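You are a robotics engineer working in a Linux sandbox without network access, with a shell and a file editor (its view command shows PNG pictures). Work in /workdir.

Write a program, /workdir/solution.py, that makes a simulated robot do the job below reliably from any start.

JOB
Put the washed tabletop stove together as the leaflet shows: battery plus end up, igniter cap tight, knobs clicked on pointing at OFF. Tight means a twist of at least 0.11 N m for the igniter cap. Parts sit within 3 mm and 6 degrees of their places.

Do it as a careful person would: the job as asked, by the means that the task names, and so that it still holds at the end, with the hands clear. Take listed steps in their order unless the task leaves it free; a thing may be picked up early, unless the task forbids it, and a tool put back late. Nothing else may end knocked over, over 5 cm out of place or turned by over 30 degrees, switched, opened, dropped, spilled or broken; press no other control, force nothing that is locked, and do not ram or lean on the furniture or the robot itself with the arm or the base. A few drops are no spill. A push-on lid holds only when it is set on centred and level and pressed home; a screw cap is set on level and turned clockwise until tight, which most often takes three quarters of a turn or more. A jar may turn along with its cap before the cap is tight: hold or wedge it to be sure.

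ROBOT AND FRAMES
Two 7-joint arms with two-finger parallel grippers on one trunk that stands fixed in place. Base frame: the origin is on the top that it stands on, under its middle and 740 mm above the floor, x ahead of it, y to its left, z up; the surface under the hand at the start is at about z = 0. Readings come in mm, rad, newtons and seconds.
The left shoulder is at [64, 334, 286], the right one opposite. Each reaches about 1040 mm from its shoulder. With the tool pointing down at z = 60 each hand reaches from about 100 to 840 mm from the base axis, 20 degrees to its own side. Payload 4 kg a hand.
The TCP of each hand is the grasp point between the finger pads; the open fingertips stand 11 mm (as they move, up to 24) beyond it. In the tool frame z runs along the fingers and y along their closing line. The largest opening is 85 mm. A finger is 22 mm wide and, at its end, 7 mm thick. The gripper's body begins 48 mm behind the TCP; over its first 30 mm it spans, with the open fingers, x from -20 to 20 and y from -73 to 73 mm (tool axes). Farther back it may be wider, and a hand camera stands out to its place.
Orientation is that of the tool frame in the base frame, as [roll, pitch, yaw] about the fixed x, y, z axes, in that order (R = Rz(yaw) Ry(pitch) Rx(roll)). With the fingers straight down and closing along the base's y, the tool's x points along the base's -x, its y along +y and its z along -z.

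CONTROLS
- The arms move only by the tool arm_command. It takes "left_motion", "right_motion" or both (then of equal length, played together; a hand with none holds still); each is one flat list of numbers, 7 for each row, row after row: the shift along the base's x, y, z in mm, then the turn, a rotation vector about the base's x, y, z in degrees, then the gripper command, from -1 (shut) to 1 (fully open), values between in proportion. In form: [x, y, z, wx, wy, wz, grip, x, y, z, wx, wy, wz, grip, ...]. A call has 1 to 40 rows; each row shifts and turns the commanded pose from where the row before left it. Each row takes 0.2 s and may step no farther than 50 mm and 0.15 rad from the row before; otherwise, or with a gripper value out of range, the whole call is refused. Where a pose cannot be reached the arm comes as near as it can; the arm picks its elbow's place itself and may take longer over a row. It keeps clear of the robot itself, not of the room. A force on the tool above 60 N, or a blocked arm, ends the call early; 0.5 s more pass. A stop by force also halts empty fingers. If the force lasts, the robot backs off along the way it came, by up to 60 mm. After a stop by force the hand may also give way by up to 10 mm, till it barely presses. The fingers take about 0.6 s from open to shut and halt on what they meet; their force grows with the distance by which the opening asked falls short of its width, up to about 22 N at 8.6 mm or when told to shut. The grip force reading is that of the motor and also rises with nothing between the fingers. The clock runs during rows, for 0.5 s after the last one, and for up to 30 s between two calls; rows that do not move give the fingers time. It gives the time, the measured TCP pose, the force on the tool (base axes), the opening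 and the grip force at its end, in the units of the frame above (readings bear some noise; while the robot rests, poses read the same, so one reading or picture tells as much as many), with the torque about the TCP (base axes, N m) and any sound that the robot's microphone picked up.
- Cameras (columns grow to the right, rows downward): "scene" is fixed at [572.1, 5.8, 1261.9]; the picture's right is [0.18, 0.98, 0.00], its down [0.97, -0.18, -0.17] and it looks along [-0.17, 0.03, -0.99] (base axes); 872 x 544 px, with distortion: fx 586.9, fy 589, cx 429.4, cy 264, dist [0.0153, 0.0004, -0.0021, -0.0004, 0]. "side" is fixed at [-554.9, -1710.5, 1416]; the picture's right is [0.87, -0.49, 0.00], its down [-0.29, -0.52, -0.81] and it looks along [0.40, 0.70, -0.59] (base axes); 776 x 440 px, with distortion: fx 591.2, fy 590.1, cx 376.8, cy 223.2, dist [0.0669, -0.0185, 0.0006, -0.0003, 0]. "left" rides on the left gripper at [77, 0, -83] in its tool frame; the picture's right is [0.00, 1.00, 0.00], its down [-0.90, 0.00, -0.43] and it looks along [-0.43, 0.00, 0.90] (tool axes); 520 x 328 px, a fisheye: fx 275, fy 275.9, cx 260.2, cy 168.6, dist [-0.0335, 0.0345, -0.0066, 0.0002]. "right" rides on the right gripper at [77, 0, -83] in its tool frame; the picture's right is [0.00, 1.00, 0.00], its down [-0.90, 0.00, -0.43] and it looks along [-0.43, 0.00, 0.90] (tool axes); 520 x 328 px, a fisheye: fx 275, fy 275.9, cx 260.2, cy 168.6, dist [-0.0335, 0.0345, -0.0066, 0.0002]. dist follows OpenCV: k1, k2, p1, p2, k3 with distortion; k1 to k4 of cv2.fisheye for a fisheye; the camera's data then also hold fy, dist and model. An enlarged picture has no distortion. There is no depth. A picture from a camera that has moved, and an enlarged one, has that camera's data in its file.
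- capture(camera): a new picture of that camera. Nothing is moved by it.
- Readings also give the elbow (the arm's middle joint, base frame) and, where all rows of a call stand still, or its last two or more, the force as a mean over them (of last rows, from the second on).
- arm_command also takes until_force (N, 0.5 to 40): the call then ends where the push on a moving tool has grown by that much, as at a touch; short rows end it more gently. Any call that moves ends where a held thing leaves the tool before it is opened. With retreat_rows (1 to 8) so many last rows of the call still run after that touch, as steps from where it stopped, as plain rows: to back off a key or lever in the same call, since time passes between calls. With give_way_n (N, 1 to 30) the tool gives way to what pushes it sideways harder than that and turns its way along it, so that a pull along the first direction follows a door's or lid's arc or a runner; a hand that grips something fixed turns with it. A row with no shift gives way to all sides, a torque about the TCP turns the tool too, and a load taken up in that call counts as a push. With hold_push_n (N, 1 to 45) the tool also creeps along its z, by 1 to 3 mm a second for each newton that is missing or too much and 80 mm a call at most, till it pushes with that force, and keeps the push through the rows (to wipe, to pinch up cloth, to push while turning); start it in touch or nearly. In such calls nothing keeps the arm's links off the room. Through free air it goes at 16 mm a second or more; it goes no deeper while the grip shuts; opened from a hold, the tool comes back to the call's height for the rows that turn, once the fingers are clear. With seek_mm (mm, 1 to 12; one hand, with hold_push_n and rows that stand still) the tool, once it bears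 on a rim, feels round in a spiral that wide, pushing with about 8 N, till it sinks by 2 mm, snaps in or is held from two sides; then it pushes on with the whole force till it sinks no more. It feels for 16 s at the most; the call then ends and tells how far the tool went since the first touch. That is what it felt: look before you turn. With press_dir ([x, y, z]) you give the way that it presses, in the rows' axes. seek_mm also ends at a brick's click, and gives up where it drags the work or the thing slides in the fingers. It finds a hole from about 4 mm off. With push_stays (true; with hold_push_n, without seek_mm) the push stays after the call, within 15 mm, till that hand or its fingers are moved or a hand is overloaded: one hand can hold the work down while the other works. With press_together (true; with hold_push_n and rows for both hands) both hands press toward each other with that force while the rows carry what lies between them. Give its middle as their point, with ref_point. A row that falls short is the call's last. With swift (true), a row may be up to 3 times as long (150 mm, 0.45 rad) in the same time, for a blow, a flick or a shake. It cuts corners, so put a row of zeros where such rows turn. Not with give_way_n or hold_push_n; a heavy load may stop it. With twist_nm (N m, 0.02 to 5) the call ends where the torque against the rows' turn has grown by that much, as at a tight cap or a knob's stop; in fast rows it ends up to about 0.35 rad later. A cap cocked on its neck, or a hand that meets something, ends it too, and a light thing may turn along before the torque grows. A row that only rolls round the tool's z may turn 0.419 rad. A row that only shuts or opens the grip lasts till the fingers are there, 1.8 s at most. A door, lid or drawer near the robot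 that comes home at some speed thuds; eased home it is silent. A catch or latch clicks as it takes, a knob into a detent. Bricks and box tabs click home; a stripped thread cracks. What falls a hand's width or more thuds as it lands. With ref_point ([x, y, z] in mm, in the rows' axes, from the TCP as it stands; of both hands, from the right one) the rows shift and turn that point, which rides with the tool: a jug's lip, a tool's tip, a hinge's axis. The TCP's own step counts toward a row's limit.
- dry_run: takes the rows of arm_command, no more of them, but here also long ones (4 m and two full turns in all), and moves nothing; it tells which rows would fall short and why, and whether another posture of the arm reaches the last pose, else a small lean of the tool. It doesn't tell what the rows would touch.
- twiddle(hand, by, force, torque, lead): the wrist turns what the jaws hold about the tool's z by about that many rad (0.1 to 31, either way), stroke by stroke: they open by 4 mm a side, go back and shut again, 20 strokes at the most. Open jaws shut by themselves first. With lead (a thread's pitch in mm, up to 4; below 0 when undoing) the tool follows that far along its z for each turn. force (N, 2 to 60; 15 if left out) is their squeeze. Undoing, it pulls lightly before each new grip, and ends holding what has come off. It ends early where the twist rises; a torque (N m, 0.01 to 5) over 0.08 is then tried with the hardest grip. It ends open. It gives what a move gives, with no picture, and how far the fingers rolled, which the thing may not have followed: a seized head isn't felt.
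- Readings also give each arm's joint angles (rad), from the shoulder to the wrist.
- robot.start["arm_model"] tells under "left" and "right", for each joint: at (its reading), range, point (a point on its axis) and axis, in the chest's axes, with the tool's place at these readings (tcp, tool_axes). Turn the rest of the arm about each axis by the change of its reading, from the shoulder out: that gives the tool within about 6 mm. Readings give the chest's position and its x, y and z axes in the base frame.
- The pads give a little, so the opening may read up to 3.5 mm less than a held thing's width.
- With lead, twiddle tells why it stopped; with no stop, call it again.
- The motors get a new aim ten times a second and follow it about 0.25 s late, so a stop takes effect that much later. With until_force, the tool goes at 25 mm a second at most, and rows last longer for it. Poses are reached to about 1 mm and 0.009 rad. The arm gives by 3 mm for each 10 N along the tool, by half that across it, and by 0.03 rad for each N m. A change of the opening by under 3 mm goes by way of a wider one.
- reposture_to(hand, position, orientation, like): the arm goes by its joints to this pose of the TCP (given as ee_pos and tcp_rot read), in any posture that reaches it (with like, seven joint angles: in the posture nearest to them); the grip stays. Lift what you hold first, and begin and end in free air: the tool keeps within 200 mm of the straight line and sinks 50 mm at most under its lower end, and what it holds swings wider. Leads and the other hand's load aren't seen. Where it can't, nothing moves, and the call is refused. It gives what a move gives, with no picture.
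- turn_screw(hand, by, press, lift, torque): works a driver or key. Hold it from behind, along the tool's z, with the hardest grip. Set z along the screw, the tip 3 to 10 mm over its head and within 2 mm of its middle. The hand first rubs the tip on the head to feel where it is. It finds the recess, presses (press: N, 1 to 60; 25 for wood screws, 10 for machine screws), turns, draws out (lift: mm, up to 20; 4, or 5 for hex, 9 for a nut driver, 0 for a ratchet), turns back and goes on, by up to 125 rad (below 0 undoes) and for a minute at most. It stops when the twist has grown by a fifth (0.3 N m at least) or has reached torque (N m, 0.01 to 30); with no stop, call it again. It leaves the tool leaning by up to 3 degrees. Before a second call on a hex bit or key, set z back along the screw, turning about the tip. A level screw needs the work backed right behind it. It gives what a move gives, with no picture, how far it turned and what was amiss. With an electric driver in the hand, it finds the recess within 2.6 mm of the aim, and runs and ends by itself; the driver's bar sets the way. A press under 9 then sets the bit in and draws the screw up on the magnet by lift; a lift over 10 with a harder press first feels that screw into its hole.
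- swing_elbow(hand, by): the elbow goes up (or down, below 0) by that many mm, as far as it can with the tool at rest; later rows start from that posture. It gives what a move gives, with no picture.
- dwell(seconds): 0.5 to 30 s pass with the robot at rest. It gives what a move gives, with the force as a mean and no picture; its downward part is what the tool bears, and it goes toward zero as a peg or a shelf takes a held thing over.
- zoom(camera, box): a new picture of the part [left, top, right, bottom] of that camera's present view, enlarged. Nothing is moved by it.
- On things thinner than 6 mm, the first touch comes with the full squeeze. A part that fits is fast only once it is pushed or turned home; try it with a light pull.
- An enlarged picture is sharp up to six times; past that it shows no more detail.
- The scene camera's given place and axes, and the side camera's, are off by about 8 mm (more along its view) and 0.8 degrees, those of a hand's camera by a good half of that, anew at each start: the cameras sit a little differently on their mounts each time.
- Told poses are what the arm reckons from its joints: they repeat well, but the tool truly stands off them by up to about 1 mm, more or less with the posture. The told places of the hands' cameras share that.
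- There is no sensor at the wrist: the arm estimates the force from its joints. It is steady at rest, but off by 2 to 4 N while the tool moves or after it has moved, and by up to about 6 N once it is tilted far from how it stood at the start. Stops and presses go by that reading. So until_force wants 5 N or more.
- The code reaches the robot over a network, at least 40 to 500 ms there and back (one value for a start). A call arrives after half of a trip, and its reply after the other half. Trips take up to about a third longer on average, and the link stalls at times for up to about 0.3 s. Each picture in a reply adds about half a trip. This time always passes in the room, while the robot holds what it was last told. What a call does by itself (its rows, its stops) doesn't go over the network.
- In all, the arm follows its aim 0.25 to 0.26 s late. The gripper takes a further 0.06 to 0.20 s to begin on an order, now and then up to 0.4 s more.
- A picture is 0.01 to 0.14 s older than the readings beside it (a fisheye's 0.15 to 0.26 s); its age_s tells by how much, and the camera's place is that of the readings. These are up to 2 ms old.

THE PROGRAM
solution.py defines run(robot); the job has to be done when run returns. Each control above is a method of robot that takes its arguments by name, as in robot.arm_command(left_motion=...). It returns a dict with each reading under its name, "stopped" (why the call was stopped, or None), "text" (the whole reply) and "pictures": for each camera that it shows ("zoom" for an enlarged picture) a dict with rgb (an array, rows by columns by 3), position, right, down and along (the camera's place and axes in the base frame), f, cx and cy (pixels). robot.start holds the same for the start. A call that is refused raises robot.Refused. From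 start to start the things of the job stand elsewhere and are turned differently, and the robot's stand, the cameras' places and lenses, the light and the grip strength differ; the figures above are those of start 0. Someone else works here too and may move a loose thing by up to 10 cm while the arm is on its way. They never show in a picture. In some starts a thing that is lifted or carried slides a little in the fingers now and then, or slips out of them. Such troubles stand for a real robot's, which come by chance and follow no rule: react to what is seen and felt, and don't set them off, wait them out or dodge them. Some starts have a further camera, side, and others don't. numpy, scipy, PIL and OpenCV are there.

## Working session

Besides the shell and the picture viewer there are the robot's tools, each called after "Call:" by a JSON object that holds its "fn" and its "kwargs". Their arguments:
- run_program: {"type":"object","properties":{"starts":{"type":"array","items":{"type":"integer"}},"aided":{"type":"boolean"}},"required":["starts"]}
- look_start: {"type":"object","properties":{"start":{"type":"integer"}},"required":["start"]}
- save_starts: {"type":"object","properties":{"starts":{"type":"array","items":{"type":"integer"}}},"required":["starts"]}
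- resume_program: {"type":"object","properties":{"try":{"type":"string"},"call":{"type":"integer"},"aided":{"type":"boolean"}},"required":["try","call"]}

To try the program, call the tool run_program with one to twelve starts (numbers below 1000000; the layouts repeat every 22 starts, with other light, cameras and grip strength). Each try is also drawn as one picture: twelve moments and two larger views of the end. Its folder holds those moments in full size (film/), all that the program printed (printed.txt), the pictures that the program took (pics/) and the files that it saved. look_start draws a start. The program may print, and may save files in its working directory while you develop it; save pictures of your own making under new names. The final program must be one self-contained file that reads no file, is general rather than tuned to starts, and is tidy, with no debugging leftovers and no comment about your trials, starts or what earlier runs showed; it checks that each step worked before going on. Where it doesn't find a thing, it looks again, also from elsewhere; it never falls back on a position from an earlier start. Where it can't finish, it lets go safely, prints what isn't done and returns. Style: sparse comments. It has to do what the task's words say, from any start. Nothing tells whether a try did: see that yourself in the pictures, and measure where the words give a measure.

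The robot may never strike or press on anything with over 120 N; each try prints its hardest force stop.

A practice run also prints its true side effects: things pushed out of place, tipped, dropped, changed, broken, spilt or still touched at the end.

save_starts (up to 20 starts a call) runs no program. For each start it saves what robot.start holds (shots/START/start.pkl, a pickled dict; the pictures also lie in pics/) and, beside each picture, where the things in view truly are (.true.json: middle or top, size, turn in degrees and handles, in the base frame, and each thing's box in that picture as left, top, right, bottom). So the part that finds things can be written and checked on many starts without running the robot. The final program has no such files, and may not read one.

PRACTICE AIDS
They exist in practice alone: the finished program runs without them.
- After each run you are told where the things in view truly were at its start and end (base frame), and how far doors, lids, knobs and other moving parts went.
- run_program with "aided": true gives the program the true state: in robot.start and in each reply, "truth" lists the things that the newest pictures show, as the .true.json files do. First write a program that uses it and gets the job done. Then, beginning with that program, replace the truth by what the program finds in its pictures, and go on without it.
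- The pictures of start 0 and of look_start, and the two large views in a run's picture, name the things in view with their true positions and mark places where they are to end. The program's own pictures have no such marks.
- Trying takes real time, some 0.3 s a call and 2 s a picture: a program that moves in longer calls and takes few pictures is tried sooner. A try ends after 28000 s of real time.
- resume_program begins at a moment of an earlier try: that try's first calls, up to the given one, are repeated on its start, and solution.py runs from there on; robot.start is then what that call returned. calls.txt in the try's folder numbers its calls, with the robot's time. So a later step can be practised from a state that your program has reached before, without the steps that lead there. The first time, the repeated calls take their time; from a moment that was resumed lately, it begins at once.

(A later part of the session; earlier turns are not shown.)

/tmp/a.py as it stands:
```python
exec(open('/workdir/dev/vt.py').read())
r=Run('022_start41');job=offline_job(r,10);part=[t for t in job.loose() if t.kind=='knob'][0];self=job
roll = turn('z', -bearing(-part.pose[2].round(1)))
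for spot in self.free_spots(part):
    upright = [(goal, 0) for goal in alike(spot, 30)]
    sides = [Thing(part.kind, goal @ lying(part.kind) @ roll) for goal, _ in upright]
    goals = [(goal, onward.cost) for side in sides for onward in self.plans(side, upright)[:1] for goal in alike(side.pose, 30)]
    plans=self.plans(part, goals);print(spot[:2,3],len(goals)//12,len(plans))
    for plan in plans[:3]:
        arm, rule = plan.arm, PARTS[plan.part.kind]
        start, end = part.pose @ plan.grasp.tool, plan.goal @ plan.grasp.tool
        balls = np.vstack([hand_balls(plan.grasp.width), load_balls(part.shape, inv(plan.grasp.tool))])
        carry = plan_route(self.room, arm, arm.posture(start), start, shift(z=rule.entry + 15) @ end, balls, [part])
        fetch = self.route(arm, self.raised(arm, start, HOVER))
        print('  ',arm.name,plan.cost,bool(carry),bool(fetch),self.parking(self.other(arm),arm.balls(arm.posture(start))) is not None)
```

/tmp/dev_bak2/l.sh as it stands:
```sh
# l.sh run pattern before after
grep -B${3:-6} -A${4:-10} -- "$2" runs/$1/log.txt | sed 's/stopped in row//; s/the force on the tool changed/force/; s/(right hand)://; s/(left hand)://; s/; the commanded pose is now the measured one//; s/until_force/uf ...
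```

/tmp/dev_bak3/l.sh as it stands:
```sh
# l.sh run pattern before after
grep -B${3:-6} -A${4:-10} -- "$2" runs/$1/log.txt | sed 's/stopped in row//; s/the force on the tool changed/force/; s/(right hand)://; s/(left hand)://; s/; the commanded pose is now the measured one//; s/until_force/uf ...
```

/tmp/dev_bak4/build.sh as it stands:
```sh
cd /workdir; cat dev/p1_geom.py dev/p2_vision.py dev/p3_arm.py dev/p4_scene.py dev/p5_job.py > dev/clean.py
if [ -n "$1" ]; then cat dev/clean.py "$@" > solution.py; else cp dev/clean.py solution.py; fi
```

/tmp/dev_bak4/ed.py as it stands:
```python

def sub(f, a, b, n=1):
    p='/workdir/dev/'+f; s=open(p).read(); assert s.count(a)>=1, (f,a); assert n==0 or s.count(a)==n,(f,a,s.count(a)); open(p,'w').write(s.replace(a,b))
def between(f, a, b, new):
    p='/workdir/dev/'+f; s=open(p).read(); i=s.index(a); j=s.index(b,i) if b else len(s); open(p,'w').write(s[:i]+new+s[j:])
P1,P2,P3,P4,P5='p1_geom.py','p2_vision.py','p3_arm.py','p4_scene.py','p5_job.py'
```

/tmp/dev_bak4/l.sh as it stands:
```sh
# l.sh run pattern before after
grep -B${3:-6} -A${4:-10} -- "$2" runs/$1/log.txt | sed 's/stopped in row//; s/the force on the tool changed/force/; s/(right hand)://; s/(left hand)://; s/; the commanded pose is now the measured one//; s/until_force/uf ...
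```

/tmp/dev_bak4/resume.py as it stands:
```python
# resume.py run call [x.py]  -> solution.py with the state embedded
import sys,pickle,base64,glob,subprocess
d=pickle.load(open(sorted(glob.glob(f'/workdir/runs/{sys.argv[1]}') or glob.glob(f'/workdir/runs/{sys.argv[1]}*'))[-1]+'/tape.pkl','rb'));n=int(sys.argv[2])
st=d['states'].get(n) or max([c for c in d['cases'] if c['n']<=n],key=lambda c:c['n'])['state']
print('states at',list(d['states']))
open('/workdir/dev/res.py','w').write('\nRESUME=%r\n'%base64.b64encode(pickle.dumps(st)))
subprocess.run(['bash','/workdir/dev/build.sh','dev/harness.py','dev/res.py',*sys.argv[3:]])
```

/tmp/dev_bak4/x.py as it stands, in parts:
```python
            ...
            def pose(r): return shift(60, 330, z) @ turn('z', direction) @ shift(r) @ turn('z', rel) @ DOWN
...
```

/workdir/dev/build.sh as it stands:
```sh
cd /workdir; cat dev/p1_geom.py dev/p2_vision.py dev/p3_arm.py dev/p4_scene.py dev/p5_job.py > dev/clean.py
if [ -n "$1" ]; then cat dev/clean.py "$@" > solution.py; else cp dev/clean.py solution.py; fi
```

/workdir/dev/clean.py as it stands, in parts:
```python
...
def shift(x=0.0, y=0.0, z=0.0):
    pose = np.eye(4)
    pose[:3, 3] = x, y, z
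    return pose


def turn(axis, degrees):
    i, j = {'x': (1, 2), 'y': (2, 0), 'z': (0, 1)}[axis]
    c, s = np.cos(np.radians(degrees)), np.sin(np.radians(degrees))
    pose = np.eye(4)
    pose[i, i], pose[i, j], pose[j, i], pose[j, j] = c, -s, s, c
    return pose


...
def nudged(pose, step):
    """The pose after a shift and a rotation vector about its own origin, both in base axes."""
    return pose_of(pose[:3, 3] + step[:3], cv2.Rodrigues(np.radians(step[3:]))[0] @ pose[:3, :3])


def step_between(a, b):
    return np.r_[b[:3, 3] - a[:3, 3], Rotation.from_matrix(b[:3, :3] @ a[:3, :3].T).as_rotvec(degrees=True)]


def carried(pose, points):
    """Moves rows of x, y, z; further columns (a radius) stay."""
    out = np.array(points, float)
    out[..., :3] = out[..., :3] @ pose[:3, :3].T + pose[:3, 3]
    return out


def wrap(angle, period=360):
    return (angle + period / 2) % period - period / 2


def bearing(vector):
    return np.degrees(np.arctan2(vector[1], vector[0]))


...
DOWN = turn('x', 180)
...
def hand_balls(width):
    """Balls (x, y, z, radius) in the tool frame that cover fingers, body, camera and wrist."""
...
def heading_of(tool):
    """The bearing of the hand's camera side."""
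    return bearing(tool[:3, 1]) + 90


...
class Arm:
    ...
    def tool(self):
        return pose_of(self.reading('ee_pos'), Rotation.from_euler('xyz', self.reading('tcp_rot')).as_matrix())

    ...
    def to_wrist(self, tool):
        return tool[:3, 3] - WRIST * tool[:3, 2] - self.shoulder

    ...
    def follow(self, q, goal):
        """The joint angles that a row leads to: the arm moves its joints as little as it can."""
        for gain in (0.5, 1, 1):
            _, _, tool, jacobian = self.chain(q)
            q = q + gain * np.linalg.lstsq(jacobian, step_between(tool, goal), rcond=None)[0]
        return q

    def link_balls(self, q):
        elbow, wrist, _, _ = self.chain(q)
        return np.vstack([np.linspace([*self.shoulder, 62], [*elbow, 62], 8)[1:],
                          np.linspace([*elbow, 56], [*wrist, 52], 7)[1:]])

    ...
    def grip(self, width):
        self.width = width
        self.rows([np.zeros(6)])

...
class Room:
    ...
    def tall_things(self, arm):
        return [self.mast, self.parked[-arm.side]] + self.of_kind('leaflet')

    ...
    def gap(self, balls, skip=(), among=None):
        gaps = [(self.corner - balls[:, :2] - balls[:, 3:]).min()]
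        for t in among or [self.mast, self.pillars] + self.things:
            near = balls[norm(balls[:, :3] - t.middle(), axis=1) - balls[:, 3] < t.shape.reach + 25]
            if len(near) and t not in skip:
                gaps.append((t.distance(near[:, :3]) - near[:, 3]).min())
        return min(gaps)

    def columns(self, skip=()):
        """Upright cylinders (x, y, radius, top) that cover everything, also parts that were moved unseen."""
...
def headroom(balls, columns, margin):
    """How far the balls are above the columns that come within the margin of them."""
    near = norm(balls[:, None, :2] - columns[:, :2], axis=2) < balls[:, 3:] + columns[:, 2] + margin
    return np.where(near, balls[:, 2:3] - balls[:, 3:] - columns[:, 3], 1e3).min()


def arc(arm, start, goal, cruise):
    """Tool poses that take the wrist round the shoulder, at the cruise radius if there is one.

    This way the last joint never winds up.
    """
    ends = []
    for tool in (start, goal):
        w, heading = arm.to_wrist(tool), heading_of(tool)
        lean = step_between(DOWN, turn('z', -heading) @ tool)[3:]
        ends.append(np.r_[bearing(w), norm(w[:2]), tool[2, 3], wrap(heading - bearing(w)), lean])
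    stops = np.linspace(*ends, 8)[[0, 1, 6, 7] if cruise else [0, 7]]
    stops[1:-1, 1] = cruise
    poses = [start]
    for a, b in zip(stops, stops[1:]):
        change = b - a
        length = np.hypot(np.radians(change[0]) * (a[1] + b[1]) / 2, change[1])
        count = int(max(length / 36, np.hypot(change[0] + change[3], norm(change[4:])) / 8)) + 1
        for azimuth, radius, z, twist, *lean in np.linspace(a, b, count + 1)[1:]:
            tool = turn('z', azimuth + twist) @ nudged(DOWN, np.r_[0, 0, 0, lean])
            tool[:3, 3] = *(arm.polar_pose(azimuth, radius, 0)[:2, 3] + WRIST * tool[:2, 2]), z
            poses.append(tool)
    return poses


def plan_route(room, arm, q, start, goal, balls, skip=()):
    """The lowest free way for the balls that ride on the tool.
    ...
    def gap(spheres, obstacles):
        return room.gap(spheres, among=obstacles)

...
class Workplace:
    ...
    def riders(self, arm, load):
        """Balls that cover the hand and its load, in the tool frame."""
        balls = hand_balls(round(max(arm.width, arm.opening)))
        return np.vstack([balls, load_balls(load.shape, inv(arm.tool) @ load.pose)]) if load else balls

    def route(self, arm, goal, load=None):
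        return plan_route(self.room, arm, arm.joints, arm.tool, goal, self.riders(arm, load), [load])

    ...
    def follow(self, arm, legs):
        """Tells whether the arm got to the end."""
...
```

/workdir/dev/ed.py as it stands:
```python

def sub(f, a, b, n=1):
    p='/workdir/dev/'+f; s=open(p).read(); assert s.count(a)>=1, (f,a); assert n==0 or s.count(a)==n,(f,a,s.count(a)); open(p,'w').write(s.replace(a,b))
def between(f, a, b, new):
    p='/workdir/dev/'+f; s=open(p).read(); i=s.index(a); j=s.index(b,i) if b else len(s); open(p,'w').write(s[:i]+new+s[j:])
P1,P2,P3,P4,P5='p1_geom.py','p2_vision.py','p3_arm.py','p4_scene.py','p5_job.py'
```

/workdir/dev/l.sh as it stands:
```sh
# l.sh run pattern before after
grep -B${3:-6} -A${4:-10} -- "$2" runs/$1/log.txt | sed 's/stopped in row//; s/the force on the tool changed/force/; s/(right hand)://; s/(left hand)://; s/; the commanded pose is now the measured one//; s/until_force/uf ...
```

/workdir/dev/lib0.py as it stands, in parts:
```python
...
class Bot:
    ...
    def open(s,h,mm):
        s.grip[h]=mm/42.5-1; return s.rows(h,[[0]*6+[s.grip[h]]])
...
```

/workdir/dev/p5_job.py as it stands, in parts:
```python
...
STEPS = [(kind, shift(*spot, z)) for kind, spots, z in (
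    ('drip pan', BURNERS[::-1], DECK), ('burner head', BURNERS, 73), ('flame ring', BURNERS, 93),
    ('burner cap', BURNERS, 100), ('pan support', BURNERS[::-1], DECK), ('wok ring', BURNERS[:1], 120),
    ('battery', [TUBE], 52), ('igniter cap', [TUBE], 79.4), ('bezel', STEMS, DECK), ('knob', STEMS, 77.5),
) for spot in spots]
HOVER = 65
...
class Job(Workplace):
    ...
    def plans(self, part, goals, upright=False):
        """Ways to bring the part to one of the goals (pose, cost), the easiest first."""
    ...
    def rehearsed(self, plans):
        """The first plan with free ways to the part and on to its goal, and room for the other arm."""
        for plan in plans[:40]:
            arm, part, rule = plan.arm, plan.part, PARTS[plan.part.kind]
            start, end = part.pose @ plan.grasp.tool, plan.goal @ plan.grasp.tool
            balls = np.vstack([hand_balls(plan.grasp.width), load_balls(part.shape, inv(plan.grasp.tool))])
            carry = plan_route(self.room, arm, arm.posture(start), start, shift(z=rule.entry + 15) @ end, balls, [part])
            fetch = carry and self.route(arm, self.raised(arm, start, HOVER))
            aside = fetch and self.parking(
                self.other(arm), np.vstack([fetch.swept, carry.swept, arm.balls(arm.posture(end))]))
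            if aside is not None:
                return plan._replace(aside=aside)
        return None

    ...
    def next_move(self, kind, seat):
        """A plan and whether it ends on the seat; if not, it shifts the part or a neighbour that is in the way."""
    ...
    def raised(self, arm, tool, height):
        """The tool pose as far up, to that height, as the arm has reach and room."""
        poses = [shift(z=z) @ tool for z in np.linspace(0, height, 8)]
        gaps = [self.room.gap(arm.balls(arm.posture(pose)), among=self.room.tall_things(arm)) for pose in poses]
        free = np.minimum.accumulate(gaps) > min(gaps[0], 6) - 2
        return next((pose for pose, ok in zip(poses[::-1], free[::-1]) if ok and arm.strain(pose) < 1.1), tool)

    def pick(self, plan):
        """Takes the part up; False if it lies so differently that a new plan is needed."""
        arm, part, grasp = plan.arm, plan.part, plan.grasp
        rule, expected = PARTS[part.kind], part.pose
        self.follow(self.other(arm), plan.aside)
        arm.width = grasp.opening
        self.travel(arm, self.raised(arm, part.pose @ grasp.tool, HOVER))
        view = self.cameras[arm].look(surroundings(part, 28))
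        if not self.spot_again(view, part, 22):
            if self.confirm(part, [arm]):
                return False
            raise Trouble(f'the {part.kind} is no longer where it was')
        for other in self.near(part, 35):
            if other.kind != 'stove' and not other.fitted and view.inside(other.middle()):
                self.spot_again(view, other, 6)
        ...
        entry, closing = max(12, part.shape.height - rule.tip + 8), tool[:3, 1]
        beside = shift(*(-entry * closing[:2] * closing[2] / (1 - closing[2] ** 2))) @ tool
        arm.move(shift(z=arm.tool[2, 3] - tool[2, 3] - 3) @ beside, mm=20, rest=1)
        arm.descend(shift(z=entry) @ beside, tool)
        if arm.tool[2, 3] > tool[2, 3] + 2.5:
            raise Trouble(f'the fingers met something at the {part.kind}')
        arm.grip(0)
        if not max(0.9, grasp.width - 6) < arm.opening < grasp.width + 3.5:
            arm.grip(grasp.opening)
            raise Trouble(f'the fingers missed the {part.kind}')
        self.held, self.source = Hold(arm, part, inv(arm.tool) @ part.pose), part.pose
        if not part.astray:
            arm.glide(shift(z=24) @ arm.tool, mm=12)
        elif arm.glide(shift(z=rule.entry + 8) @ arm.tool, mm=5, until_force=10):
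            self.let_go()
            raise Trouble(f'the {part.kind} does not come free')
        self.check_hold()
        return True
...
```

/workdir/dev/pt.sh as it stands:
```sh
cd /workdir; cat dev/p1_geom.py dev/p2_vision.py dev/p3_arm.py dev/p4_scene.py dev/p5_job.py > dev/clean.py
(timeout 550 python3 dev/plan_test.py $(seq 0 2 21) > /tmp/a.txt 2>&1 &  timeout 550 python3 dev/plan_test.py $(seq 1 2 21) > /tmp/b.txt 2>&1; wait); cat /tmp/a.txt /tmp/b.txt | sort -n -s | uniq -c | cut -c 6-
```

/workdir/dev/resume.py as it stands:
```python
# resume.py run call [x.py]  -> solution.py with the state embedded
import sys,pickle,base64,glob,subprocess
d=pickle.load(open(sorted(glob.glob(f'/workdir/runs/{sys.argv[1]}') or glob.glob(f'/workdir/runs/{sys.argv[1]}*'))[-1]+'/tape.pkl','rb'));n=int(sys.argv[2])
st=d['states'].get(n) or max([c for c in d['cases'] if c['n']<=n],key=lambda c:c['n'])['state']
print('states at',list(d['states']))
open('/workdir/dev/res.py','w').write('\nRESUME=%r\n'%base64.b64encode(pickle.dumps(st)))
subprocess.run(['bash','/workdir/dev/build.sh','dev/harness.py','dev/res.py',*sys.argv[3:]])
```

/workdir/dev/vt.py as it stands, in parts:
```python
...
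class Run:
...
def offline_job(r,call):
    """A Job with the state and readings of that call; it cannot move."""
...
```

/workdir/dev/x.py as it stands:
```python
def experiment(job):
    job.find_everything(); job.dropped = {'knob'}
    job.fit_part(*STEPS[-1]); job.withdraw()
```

```bash
cd /workdir; python3 - <<'EOF'
exec(open('/workdir/dev/ed.py').read())
between(P5,"        foot = shift(*carried(part.pose, [0, 0, 0.72","    leans = ",'''        foot = shift(*carried(part.pose, [0, 0, max(17, 0.72 * length)])) @ shift(z=-0.78 * radius)
        frames = [inv(part.pose) @ foot @ turn('z', bearing(part.pose[:3, 2]) + a) for a in (0, 180)]
        width = round(2 * radius)
''')
EOF
python3 /tmp/a.py | tr -s ' '; python3 dev/resume.py 020_start41 687 dev/x.py >/dev/null
```

```text
[145. 75.] 0 0
[145. -65.] 0 0
[ 460. -170.] 4 0
[ 75. 145.] 3 2
 left 5.495236419053468 False False True
 left 6.057736419053468 False False True
[ 40. -100.] 2 0
[ 355. -170.] 5 8
 left 5.37051983346168 True False True
 left 5.93301983346168 True False True
 left 6.0373751612364766 False False True
```

```bash
cd /workdir; cat >> /tmp/a.py <<'EOF'
plan=plans[0];start=part.pose @ plan.grasp.tool;goal=self.raised(arm,start,HOVER);print(arm.tool[:3,3],heading_of(arm.tool),arm.joints,goal[:3,3],heading_of(goal))
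q=arm.joints;balls=self.riders(arm,None)
for p in arc(arm,arm.tool,goal,0):
    q=arm.follow(q,p);print(p[:3,3].round(),q.round(1),'lift %.0f'%(18-headroom(carried(p,balls),self.room.columns()[self.room.columns()[:,3]<270],10)),[(t.kind[:3],round(self.room.gap(arm.link_balls(q),among=[t])),round(self.room.gap(carried(p,balls),among=[t]))) for t in self.room.tall_things(arm)[:2]+[self.room.pillars]])
EOF
python3 /tmp/a.py | tr -s ' ' | tail -n +12
```

```text
[ 69.4 -160.7 111. ] 42.570717499788486 [-1.98 0.72 0.71 1.66 -0.55 0.98 -1.83] [ 59.29 -217.4 91.57] 0.7686743409990697
[ 69. -161. 111.] [-2. 0.7 0.7 1.6 -0.6 1. -1.8] lift -32 [('mas', 9, 64), ('upp', 57, 45), ('pil', -74, 64)]
[ 68. -190. 109.] [-1.9 0.7 0.6 1.6 -0.6 1. -1.7] lift -29 [('mas', 27, 87), ('upp', 48, 27), ('pil', -73, 38)]
[ 65. -214. 106.] [-1.8 0.8 0.5 1.6 -0.7 0.9 -1.5] lift -26 [('mas', 47, 106), ('upp', 43, 13), ('pil', -73, 14)]
[ 61. -231. 104.] [-1.7 0.8 0.4 1.5 -0.7 1. -1.4] lift -23 [('mas', 64, 120), ('upp', 42, 2), ('pil', -72, -5)]
[ 57. -241. 101.] [-1.6 0.8 0.4 1.5 -0.8 1. -1.2] lift -20 [('mas', 84, 128), ('upp', 47, -3), ('pil', -71, -18)]
[ 54. -245. 99.] [-1.5 0.8 0.3 1.4 -0.8 1.1 -1.1] lift -17 [('mas', 106, 132), ('upp', 59, -3), ('pil', -69, -25)]
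[ 53. -242. 96.] [-1.4 0.9 0.2 1.4 -0.9 1.1 -1. ] lift -15 [('mas', 120, 132), ('upp', 77, 3), ('pil', -68, -25)]
[ 54. -233. 94.] [-1.3 0.9 0.2 1.4 -0.9 1.2 -0.9] lift -12 [('mas', 136, 126), ('upp', 98, 16), ('pil', -66, -18)]
[ 59. -217. 92.] [-1.3 1. 0.1 1.3 -0.8 1.3 -0.8] lift -10 [('mas', 146, 117), ('upp', 122, 34), ('pil', -64, -4)]
```

```bash
cd /workdir; python3 - <<'EOF'
exec(open('/workdir/dev/ed.py').read())
sub(P3,"""        w, heading = arm.to_wrist(tool), heading_of(tool)
        lean = step_between(DOWN, turn('z', -heading) @ tool)[3:]
        ends.append(np.r_[bearing(w), norm(w[:2]), tool[2, 3], wrap(heading - bearing(w)), lean])
""","""        w = arm.to_wrist(tool)
        twist = wrap(heading_of(tool) - bearing(w))
        lean = step_between(turn('z', twist) @ DOWN, turn('z', -bearing(w)) @ tool)[3:]
        ends.append(np.r_[bearing(w), norm(w[:2]), tool[2, 3], twist, lean])
""")
sub(P3,"turn('z', azimuth + twist) @ nudged(DOWN, np.r_[0, 0, 0, lean])","turn('z', azimuth) @ nudged(turn('z', twist) @ DOWN, np.r_[0, 0, 0, lean])")
sub(P5,"""            fetch = carry and self.route(arm, self.raised(arm, start, HOVER))
""","""            fetch = carry and plan_route(self.room, arm, arm.joints, arm.tool, self.raised(arm, start, HOVER),
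                                         hand_balls(plan.grasp.opening + 1))
""")
sub(P5,"        arm.width = grasp.opening\n","        arm.grip(grasp.opening)\n")
EOF
cat dev/mock.py | grep -n "hold" ; cat > /tmp/a.py <<'EOF'
exec(open('/workdir/dev/vt.py').read())
r=Run('022_start41');job=offline_job(r,10);t0=time.time();p,f=job.next_move(*STEPS[-1]);print(p.arm.name,p.cost,p.goal,time.time()-t0)
EOF
python3 /tmp/a.py 2>&1 | tail -5; python3 dev/resume.py 020_start41 687 dev/x.py >/dev/null
```

```text
24:            s.put(h,q,T);s.rd['time_s']+=.2;s.rd[h+'_opening']=(r[6]+1)*42.5 or s.hold
left 5.37051983346168 [[   0.      0.      1.    341.15]
 [  -0.96    0.29    0.   -170.  ]
 [  -0.29   -0.96    0.     18.  ]
 [   0.      0.      0.      1.  ]] 8.144778728485107
```

Call:
{"fn": "resume_program", "kwargs": {"try": "020_start41", "call": 687}}

```text
start 41: the program ran to its end; ended at 2022 s after 66 calls; force stops 0; side effects: none; picture: runs/023_start41/film.png
truly, at the start (base frame, mm): tabletop stove middle [362.0, 124.0, 46.0], turned -88.0 degrees; drip pan middle [64.0, 527.0, 8.0], turned -120.0 degrees; burner head middle [14.0, -152.0, 13.0], turned 177.0 degrees; flame ring middle [296.0, -148.0, 7.0], turned -84.0 degrees; burner cap middle [392.0, -151.0, 6.0], turned -34.0 degrees; pan support middle [267.0, 445.0, 30.0], turned -170.0 degrees; knob bezel middle [144.0, -425.0, 5.0], turned -141.0 degrees; drip pan middle [348.0, 623.0, 8.0], turned 83.0 degrees; burner head middle [107.0, -37.0, 13.0], turned 9.0 degrees; flame ring middle [237.0, -245.0, 7.0], turned -156.0 degrees; burner cap middle [401.0, -246.0, 6.0], turned 2.0 degrees; pan support middle [451.0, 458.0, 30.0], turned 84.0 degrees; knob bezel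 middle [325.0, -248.0, 5.0], turned -85.0 degrees; wok ring middle [588.0, -286.0, 20.0], turned -86.0 degrees; battery middle [358.0, -406.0, 25.0], turned 179.0 degrees; stove knob middle [166.0, -349.0, 14.0], turned 49.0 degrees
truly, at the end (base frame, mm): tabletop stove middle [362.0, 124.0, 46.0], turned -88.0 degrees; drip pan middle [390.0, 229.0, 76.0], turned 108.0 degrees; burner head middle [389.0, 230.0, 86.0], turned -88.0 degrees; flame ring middle [390.0, 229.0, 100.0], turned -58.0 degrees; burner cap middle [390.0, 229.0, 106.0], turned 12.0 degrees; pan support middle [317.0, 406.0, 61.0], turned 81.0 degrees; knob bezel middle [275.0, 17.0, 73.0], turned -36.0 degrees; drip pan middle [395.0, 19.0, 76.0], turned -19.0 degrees; burner head middle [394.0, 19.0, 86.0], turned -88.0 degrees; flame ring middle [395.0, 19.0, 100.0], turned -125.0 degrees; burner cap middle [396.0, 19.0, 106.0], turned -13.0 degrees; pan support middle [395.0, 20.0, 98.0], turned 1.0 degrees; knob bezel middle [270.0, 227.0, 73.0], turned -24.0 degrees; wok ring middle [588.0, -286.0, 20.0], turned -86.0 degrees; stove knob middle [269.0, 227.0, 91.0], turned -89.0 degrees; stove knob middle [275.0, 17.0, 91.0], turned -88.0 degrees
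Trying again: the knob is no longer where it was.
Trying again: stopped in row 28 (right hand): the held thing left the tool; the commanded pose is now the measured one.
 66  2022 END cpu 118 pics 15
```

```bash
cd /workdir; bash dev/l.sh 023_start41 "" 0 0 165 | grep -v "[0-9]r [RL] \[.*op [0-9.]* *$" | head -50
```

```text
 1 1778 dwell R {'seconds': 0.5} [ 109.1 -167.7 199.8] F [ 0.4 1.5 -0.3] Tz 0.00 op 85.1 
 2 1778 take_in scene missing ['pan support', 'knob'] #0
 2 1778 STATE knob
 2 1778 next_move == right knob [282.4 115.8 86. ] y-34.0 t90.0 s0.61 ASTRAY cost 2.54 lean 0 open 50 final False goal [ 453.1 -158. 18. ] 
 5 1807 spot_again False knob [282.4 115.8 86. ] y-34.0 t90.0 s0.61 ASTRAY sc 0.21 #1
 7 1821 spot_again False knob [282.4 115.8 86. ] y-34.0 t90.0 s0.61 ASTRAY sc 0.41 #2
 7 1821 TROUBLE the knob is no longer where it was
 10 1835 take_in right missing ['pan support', 'knob'] #3
 11 1835 take_in scene missing ['pan support', 'knob'] #4
 12 1835 take_in scene missing ['pan support'] #5
 12 1835 STATE knob
 12 1835 next_move == left knob [ 68.4 -217.1 18. ] y-178.2 t90.0 s0.74 cost 6.08 lean 35 open 50 final False goal [ 368.9 -170. 18. ] 
 16 1900 spot_again True knob [ 69.1 -218.1 18.1] y-179.1 t90.0 s0.76 sc 0.84 #6
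 16 1900 STATE knob
 16 1900 next_move == left knob [ 69.1 -218.1 18.1] y-179.1 t90.0 s0.76 cost 5.33 lean 45 open 50 final False goal [ 341.1 -170. 18. ] 
 19 1912 spot_again True knob [ 68.8 -218.4 18.1] y-179.3 t90.0 s0.82 sc 0.91 #7
 21 1917 10r L {'uf': 8} [ 59.9 -213.3 47.3] F [ 2.9 -1.2 1.8] Tz -0.22 op 50.4 
 22 1919 6r L {'uf': 8} [ 60.2 -216.1 28.2] F [ 4.3 -0.6 5.4] Tz -0.22 op 50.4 
 26 1928 sight_load knob sc 0.98 t90.3 slid [ 0.8 0.1 1.3 -0.7 -0. -0.1] #8
 28 1933 11r L {'uf': 8} [ 349.3 -169.6 48.6] F [-2.4 1.5 2.1] Tz 0.19 op 34.7 
 29 1935 6r L {'uf': 8} [ 349.5 -170.4 28.3] F [-2.9 1.5 5.7] Tz 0.28 op 34.7 
 29 1935 lower 0.20740019816630806 
 31 1939 STATE knob
 31 1939 next_move == right knob [ 341.2 -170. 18. ] y0.0 t90.0 s0.82 cost 2.02 lean 45 open 50 final False goal [ 460. -170. 0.] 
 35 1955 spot_again True knob [ 342.2 -169.4 18. ] y-0.3 t90.0 s0.82 sc 0.88 #9
 35 1955 STATE knob
 35 1955 next_move == right knob [ 342.2 -169.4 18. ] y-0.3 t90.0 s0.82 cost 1.97 lean 45 open 50 final False goal [ 460. -170. 0.] 
 38 1961 spot_again True knob [ 341.9 -169.1 18.2] y-0.4 t90.0 s0.82 sc 0.89 #10
 40 1966 10r R {'uf': 8} [ 367.2 -169.1 46.8] F [2.2 1.9 3.4] Tz 0.04 op 50.4 
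 41 1967 5r R {'uf': 8} [ 367. -169.5 26.7] F [1.3 3.1 2.8] Tz 0.25 op 50.4 
 44 1976 34r R [ 443.4 -172.3 98.6] F [0.7 3.3 1.3] Tz 0.13 op 0.0 STOP 28 the held thing left the tool 
 44 1976 TROUBLE 28 the held thing left the tool
 47 1980 take_in right missing ['pan support'] #11
 47 1980 STATE knob
 47 1980 next_move == left knob [ 275.4 -226.4 0. ] y38.2 t0.0 s0.84 cost 0.60 lean 0 open 23 final True goal [274.5 16.8 77.5] 
 51 1995 spot_again True knob [ 275.8 -227.2 0. ] y37.1 t0.0 s0.84 sc 0.76 #12
 53 2000 10r L {'uf': 8} [ 275.6 -227.3 59.4] F [0. 0. 1.4] Tz 0.01 op 23.2 
 54 2001 5r L {'uf': 8} [ 276.2 -226.6 38.8] F [0.4 1.5 1.7] Tz 0.20 op 23.2 
 58 2008 sight_load knob sc 0.84 t0.4 slid [ 0.1 0. 0.4 0.6 -0. 1.2] #13
 58 2008 sight_stove [0.53, -0.28, -0.01, 0.0, 0.0, 0.0] #13
 60 2013 5r L {'uf': 8} [275.1 16.2 116.3] F [0.2 1.3 1. ] Tz 0.13 op 9.9 STOP 5 force heard: snap
 60 2013 lower -0.524112462356598 
 61 2015 8r L {'uf': 10} [275.1 16.2 116.3] F [0.3 1.3 1.4] Tz 0.14 op 9.9 STOP 4 force 
 64 2018 sight_stove [0.32, -0.65, 0.04, -0.0, -0.0, 0.0] #14
 64 2018 is_seated True knob sc 0.90 off [-0.1 -0.6 0.4 -0.2 0.4 0.8] #14
 66 2022 END cpu 118 pics 15
```

```bash
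cd /workdir; bash dev/pt.sh | sed -E 's/ [a-z]{3}:[LR][01]\.[0-9](\/[0-9]+)?//g' | cut -c1-150; bash dev/build.sh dev/harness.py dev/drop.py
```

```text
 1 0 t=407 cpu=23 repos=1 arms=42 **kno:R1.5/32
 1 1 t=403 cpu=21 repos=0 arms=37 **kno:R1.3/12
 1 2 t=396 cpu=21 repos=1 arms=55
 1 3 t=394 cpu=20 repos=2 arms=34
 1 4 t=416 cpu=22 repos=0 arms=52 bat:R2.5/45 **kno:R0.9
 1 5 t=411 cpu=21 repos=1 arms=51 **kno:R1.9/22
 1 6 t=407 cpu=21 repos=0 arms=39 **kno:R1.8/12
 1 7 t=421 cpu=25 repos=1 arms=20 **kno:R2.6/32
 1 8 t=391 cpu=21 repos=1 arms=34
 1 9 t=405 cpu=23 repos=1 arms=38 **kno:R0.9/12
 1 10 t=447 cpu=23 repos=1 arms=34 **hea:L2.6/42n **kno:L2.0
 1 11 t=383 cpu=20 repos=0 arms=50 **kno:R0.6/12
 1 12 t=392 cpu=21 repos=1 arms=22
 1 13 t=395 cpu=20 repos=2 arms=62
 1 14 t=425 cpu=22 repos=1 arms=35 bat:R2.5/45 **kno:R3.3/32 kno:R2.3
 1 15 t=442 cpu=24 repos=4 arms=42 **kno:L2.5/12
 1 16 t=430 cpu=21 repos=2 arms=49 **kno:R1.9/22
 1 17 t=391 cpu=20 repos=1 arms=36
 1 18 t=389 cpu=27 repos=2 arms=17
 1 19 t=393 cpu=21 repos=1 arms=56 **kno:R2.3/32
 1 20 t=395 cpu=18 repos=1 arms=45 bez:R2.3/42
 1 21 t=401 cpu=21 repos=0 arms=47 **kno:R0.9/12
```

```bash
cd /workdir; ls; ls dev runs; wc -l dev/*.py; cat dev/build.sh; cat dev/drop.py; cat dev/harness.py
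```

```text
dev
pics
runs
shots
solution.py
start0
dev:
bt.py
build.sh
clean.py
crop.py
d1.py
d2.py
dc.py
drop.py
dt.py
e1.py
e2.py
e3.py
ed.py
fe.py
harness.py
kin0.py
l.sh
lib0.py
m1.py
m2.py
m3.py
m4.py
m5.py
meas.py
mock.py
mont.py
ov.py
p1.pkl
p1_geom.py
p2_vision.py
p3_arm.py
p4_scene.py
p5_job.py
plan_test.py
pt.sh
res.py
resume.py
sl.py
sl2.py
sl3.py
ss.py
st.py
t1.py
t2.py
t3.py
t4.py
tr.py
vt.py
x.py

runs:
002_start1
004_start0
005_start0
006_start0
007_start14
007_start2
007_start4
008_start0
009_start0
009_start13
009_start4
010_start0
011_start0
012_start0
013_start0
013_start10
013_start4
014_start0
014_start2
014_start4
014_start7
015_start1
015_start10
015_start2
015_start3
015_start5
015_start6
015_start8
015_start9
016_start10
017_start10
017_start11
017_start12
017_start13
017_start14
017_start15
017_start5
017_start8
018_start16
018_start17
018_start18
018_start19
018_start20
018_start21
018_start32
018_start36
019_start7
020_start30
020_start33
020_start40
020_start41
021_start41
022_start41
023_start41
    19 dev/bt.py
  1831 dev/clean.py
    17 dev/crop.py
    24 dev/d1.py
     8 dev/d2.py
    17 dev/dc.py
    33 dev/drop.py
    15 dev/dt.py
    27 dev/e1.py
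    38 dev/e2.py
    74 dev/e3.py
     6 dev/ed.py
     9 dev/fe.py
   124 dev/harness.py
    26 dev/kin0.py
    71 dev/lib0.py
    22 dev/m1.py
    45 dev/m2.py
    44 dev/m3.py
    40 dev/m4.py
    30 dev/m5.py
    82 dev/meas.py
    32 dev/mock.py
    19 dev/mont.py
    28 dev/ov.py
   279 dev/p1_geom.py
   336 dev/p2_vision.py
   303 dev/p3_arm.py
   393 dev/p4_scene.py
   520 dev/p5_job.py
    47 dev/plan_test.py
     2 dev/res.py
     7 dev/resume.py
    15 dev/sl.py
    14 dev/sl2.py
    15 dev/sl3.py
    31 dev/ss.py
    22 dev/st.py
     9 dev/t1.py
    23 dev/t2.py
    17 dev/t3.py
    39 dev/t4.py
    14 dev/tr.py
    76 dev/vt.py
     3 dev/x.py
  4846 total
cd /workdir; cat dev/p1_geom.py dev/p2_vision.py dev/p3_arm.py dev/p4_scene.py dev/p5_job.py > dev/clean.py
if [ -n "$1" ]; then cat dev/clean.py "$@" > solution.py; else cp dev/clean.py solution.py; fi

def experiment(job):
    rng = np.random.default_rng(int(abs(job.arms[0].tool[0, 3]) * 10))
    todo = [False]
    plain = job.follow
    def follow(arm, legs):
        if job.held and job.held.arm is arm and todo[0] and job.plan.goal[2, 3] > 20:
            leg, depth = legs[0], rng.uniform(-25, 60)
            def inside(p):
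                x, y, _ = carried(inv(job.stove.pose), (p @ job.held.grip)[:3, 3])
                return min(210 - abs(x), 125 - abs(y))
            ks = [k for k, p in enumerate(leg) if inside(p) > depth]
            if ks:
                todo[0] = False; k = ks[0]
                arm.glide(*leg[:k + 1]); arm.width = min(85, arm.opening + 14)
                rest = [pose_of([*p[:2, 3], max(p[2, 3], arm.tool[2, 3])], p[:3, :3]) for p in leg[k:k + 4]]
                arm.glide(*rest, rest=2); arm.grip(0)
                log('FORCED DROP', job.held.part.kind, carried(inv(job.stove.pose), (leg[k] @ job.held.grip)[:3, 3]), show=True)
                tr = job.robot.r.dwell(seconds=1) and job.robot.r.capture(camera='scene').get('truth', []); TAP.n += 2; TAP.tape += [('x', {}, 'x')] * 2
                log('   lies', [(x['centre'], x.get('tilt')) for x in tr if NAMES.get(x['name'], x['name']) == job.held.part.kind], show=True)
                raise Trouble('forced slip')
        return plain(arm, legs)
    job.follow = follow
    job.find_everything()
    skip = set()
    for i, (kind, seat) in enumerate(STEPS):
        if kind in skip or sum(t.fitted for t in job.room.of_kind(kind)) > sum(k == kind for k, _ in STEPS[:i]): continue
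        todo[0] = rng.random() < 0.45
        try: job.fit_part(kind, seat)
        except Trouble as e:
            log('GAVE UP', e, show=True)
            skip |= {k for k, _ in (STEPS[:11] if i < 11 else STEPS[11:13] if i < 13 else STEPS[13:])}
    job.withdraw()


# ================================================================ DEV HARNESS
import pickle, time, traceback, base64, re
np.set_printoptions(precision=1, suppress=True, linewidth=200)
NAMES = {'tabletop stove': 'stove', 'knob bezel': 'bezel', 'stove knob': 'knob'}
LOG = []; OFFLINE = False
def log(*a, show=False):
    line = '%3d %5.0f ' % (TAP.n, TAP.t) + ' '.join(str(x) for x in a)
    LOG.append(line)
    if show or OFFLINE: print(line)
def desc(t): return '%s %s y%.1f t%.1f s%.2f' % (t.kind, t.pose[:3, 3].round(1), yaw_of(t.pose), tilt_of(t.pose), t.score) + ' ASTRAY' * (t.astray and not t.fitted)
class Tap:
    def __init__(s, robot):
        s.r, s.start, s.Refused = robot, robot.start, robot.Refused
        s.tape, s.cases, s.states, s.n, s.npic, s.t, s.truth = [], [], {}, 0, 0, 0, []
    def __getattr__(s, name):
        def f(**k):
            try: rep = getattr(s.r, name)(**k)
            except s.r.Refused as e:
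                s.n += 1; s.tape.append((name, k, str(e))); log('REFUSED', name, e, show=True); raise
            s.n += 1
            light = dict(rep)
            light['pictures'] = {c: {a: b for a, b in p.items() if a != 'rgb'} for c, p in (rep.get('pictures') or {}).items()}
            s.tape.append((name, k, light))
            if name in ('zoom', 'capture'):
                s.npic += 1; s.truth = rep.get('truth') or []
            elif 'time_s' in rep:
                s.t = rep['time_s']
                h = k.get('hand') or ('left' if 'left_motion' in k else 'right')
                extra = [l for l in rep['text'].split('\n') if not re.match(r'(time_s|left_|right_|chest|truth|\w+ joints allow)', l) and l.strip()]
                opts = {a: b for a, b in k.items() if 'motion' not in a and a not in ('hand', 'position', 'orientation', 'like')}
                log('   ', name if name != 'arm_command' else '%dr' % (len(k[h + '_motion']) // 7), h[0].upper(), opts or '', np.array(rep[h + '_ee_pos']),
                    'F', np.array(rep[h + '_contact_force']), 'Tz %.2f' % rep[h + '_wrist_torque'][2], 'op', rep[h + '_opening'],
                    ('STOP ' + rep['stopped'][:60]) if rep['stopped'] else '', ' | '.join(l for l in extra if not l.startswith('stopped'))[:400])
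            return rep
        return f
    def save(s):
        if OFFLINE: return
        start = dict(s.start); start['pictures'] = {c: dict(p, rgb=p['rgb'].shape) for c, p in start.get('pictures', {}).items()}
        pickle.dump(dict(start=start, tape=s.tape, cases=s.cases, states=s.states), open('tape.pkl', 'wb'))
        open('log.txt', 'w').write('\n'.join(LOG) + '\n')
def true_of(t):
    c = [x for x in TAP.truth if NAMES.get(x['name'], x['name']) == t.kind and 'centre' in x]
    if not c: return ''
    x = min(c, key=lambda x: norm(np.array(x['centre']) - t.middle()))
    d = t.middle() - x['centre']
    return ' TRUE d%s y%s t%s z%s' % (d.round(1), x.get('yaw'), x.get('tilt'), x.get('foot_top_z')) if norm(d) < 45 else ''
_view_init = View.__init__
def _vi(s, camera, picture, holder, fingers=(), balls=()):
    _view_init(s, camera, picture, holder, fingers, balls); s.index = TAP.npic - 1
    s.opening = camera.arm.opening if camera.arm else None
View.__init__ = _vi
def dump_things(job): return [(t.kind, t.pose.copy(), t.score, t.fitted) for t in job.room.things]
def state_of(job):
    return dict(things=dump_things(job), mounts={c.name: (c.mount, c.table_tone, c.f, c.centre, c.size) for c in (job.scene, *job.cameras.values())},
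                calibrated=[a.name for a in job.calibrated], corner=job.room.corner, edge=job.room.right_edge, area=job.area, widths=[a.width for a in job.arms],
                astray=[t.astray for t in job.room.things], dropped=set(job.dropped))
def restore(job, st):
    job.room.things[:] = []
    for k, p, sc, f in st['things']:
        t = Thing(k, p); t.score, t.fitted = sc, f; job.room.things.append(t)
    for c in (job.scene, *job.cameras.values()): c.mount, c.table_tone, c.f, c.centre, c.size = st['mounts'][c.name]
    job.calibrated = [a for a in job.arms if a.name in st['calibrated']]; job.room.corner = st['corner']; job.room.right_edge = st.get('edge', -500); job.area = st['area']
    job.stove = job.room.of_kind('stove')[0]; job.dropped = st['dropped'] if isinstance(st.get('dropped'), set) else set()
    for t, a in zip(job.room.things, st.get('astray', [])): t.astray = a
    for c in (job.scene, *job.cameras.values()): c.table_share = .33
    for a, w in zip(job.arms, st['widths']): a.width = w
def traced(name, say):
    if not hasattr(Job, name): return
    old = getattr(Job, name)
    def f(job, *a, **k):
        views = [v for v in a if isinstance(v, View)]
        npic = TAP.npic
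        case = dict(fn=name, n=TAP.n, state=state_of(job), readings={x: y for x, y in job.readings.items() if x not in ('pictures', 'text', 'truth')},
                    things=[job.room.things.index(t) for t in a if isinstance(t, Thing) and t in job.room.things],
                    args=[x for x in a if isinstance(x, (int, float, np.ndarray))],
                    held=job.held and (job.held[0].name, job.room.things.index(job.held[1]), job.held[2]))
        res = 'RAISED'
        try:
            res = old(job, *a, **k); return res
        finally:
            if views or (name in ('is_seated',) and TAP.npic > npic):
                case.update(pic=views[0].index if views else npic, truth=TAP.truth); TAP.cases.append(case)
            try: log(name, say(job, res, *a), ('#%d' % views[0].index) if views else '')
            except Exception as e: log(name, 'log failed', repr(e))
    setattr(Job, name, f)
def cal(job, arm): return step_between(shift(77, 0, -83) @ turn('y', -25.45) @ turn('z', 90), job.cameras[arm].mount).round(2).tolist()
traced('take_in', lambda j, r, v, *a: '%s missing %s' % (v.camera.name, j.missing(0.7)))
traced('find_leaflet', lambda j, r: [desc(t) for t in j.room.of_kind('leaflet')])
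traced('calibrate', lambda j, r, arm: '%s ok=%s %s %s%s' % (arm.name, arm in j.calibrated, cal(j, arm), desc(j.stove), true_of(j.stove)))
traced('find_everything', lambda j, r: 'corner %s missing %s\n      ' % (j.room.corner, j.missing()) + '\n      '.join(desc(t) for t in j.room.things))
traced('next_move', lambda j, r, *a: '== %s %s cost %.2f lean %.0f open %d final %s goal %s' % (r[0].arm.name, desc(r[0].part), r[0].cost, 180 - tilt_of(r[0].part.pose @ r[0].grasp.tool), r[0].grasp.opening, r[1], r[0].goal[:3, 3]))
traced('spot_again', lambda j, r, v, t, *a: '%s %s sc %.2f%s' % (r, desc(t), appraise(v, t, j.near(t, 150)), true_of(t)))
traced('sight_load', lambda j, r, v, *a: '%s %s sc %.2f t%.1f slid %s%s' % (r or '', j.held[1].kind, appraise(v, j.held[1]), tilt_of(j.held[1].pose), step_between(inv(j.plan.grasp.tool), j.held[2]), true_of(j.held[1])))
traced('sight_stove', lambda j, r, v, *a: step_between(j.stove.pose, r).round(2).tolist())
traced('lower', lambda j, r, *a: r)
traced('is_seated', lambda j, r, v, t, seat, *a: '%s %s sc %.2f off %s%s' % (r, t.kind, appraise(v, t, j.near(t, 60)), step_between(nearest_alike(j.stove.pose @ seat, PARTS[t.kind].period, t.pose), t.pose), true_of(t)))
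traced('twist_borne', lambda j, r, *a: r)
_attempt = Job.attempt
def _att(job, *a):
    TAP.states[TAP.n] = state_of(job); log('STATE', a[0])
    try: return _attempt(job, *a)
    except Trouble as e:
        log('TROUBLE', e); raise
    finally: TAP.save()
Job.attempt = _att
_run = run
RESUME = None
def experiment(job): job.work()
def run(robot):
    global TAP
    TAP = Tap(robot); t0 = time.process_time()
    try:
        if RESUME:
            st = pickle.loads(base64.b64decode(RESUME))
            TAP.start = dict(TAP.dwell(seconds=0.5))
            TAP.start['pictures'] = {c: dict(f=1, cx=1, cy=1, rgb=np.zeros((2, 2, 3)), right=[1, 0, 0], down=[0, 1, 0], along=[0, 0, 1], position=[0, 0, 0]) for c in ('scene', 'left', 'right')}
            Job.find_everything = lambda job: restore(job, st)
        experiment(Job(TAP))
    except Exception:
        log(traceback.format_exc()[-900:], show=True)
    log('END cpu %.0f pics %d' % (time.process_time() - t0, TAP.npic), show=True)
    TAP.save()
```

Call:
{"fn": "run_program", "kwargs": {"starts": [48,58,54,51], "aided": true}}

```text
start 48: the simulator could not run this start; take another

start 58: the simulator could not run this start; take another

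start 54: the simulator could not run this start; take another

start 51: the simulator could not run this start; take another
```

```bash
cd /workdir; python3 -c "import solution; print('imports ok')"; ls runs | tail -5; df -h . /tmp | cat; free -m
```

```text
imports ok
023_start41
024_start48
024_start51
024_start54
024_start58
Filesystem      Size  Used Avail Use% Mounted on
/dev/vda        252G  3.8G   78G   5% /
/dev/vda        252G  3.8G   78G   5% /
               total        used        free      shared  buff/cache   available
Mem:            3984         389        3523          13         297        3594
Swap:              0           0           0
```

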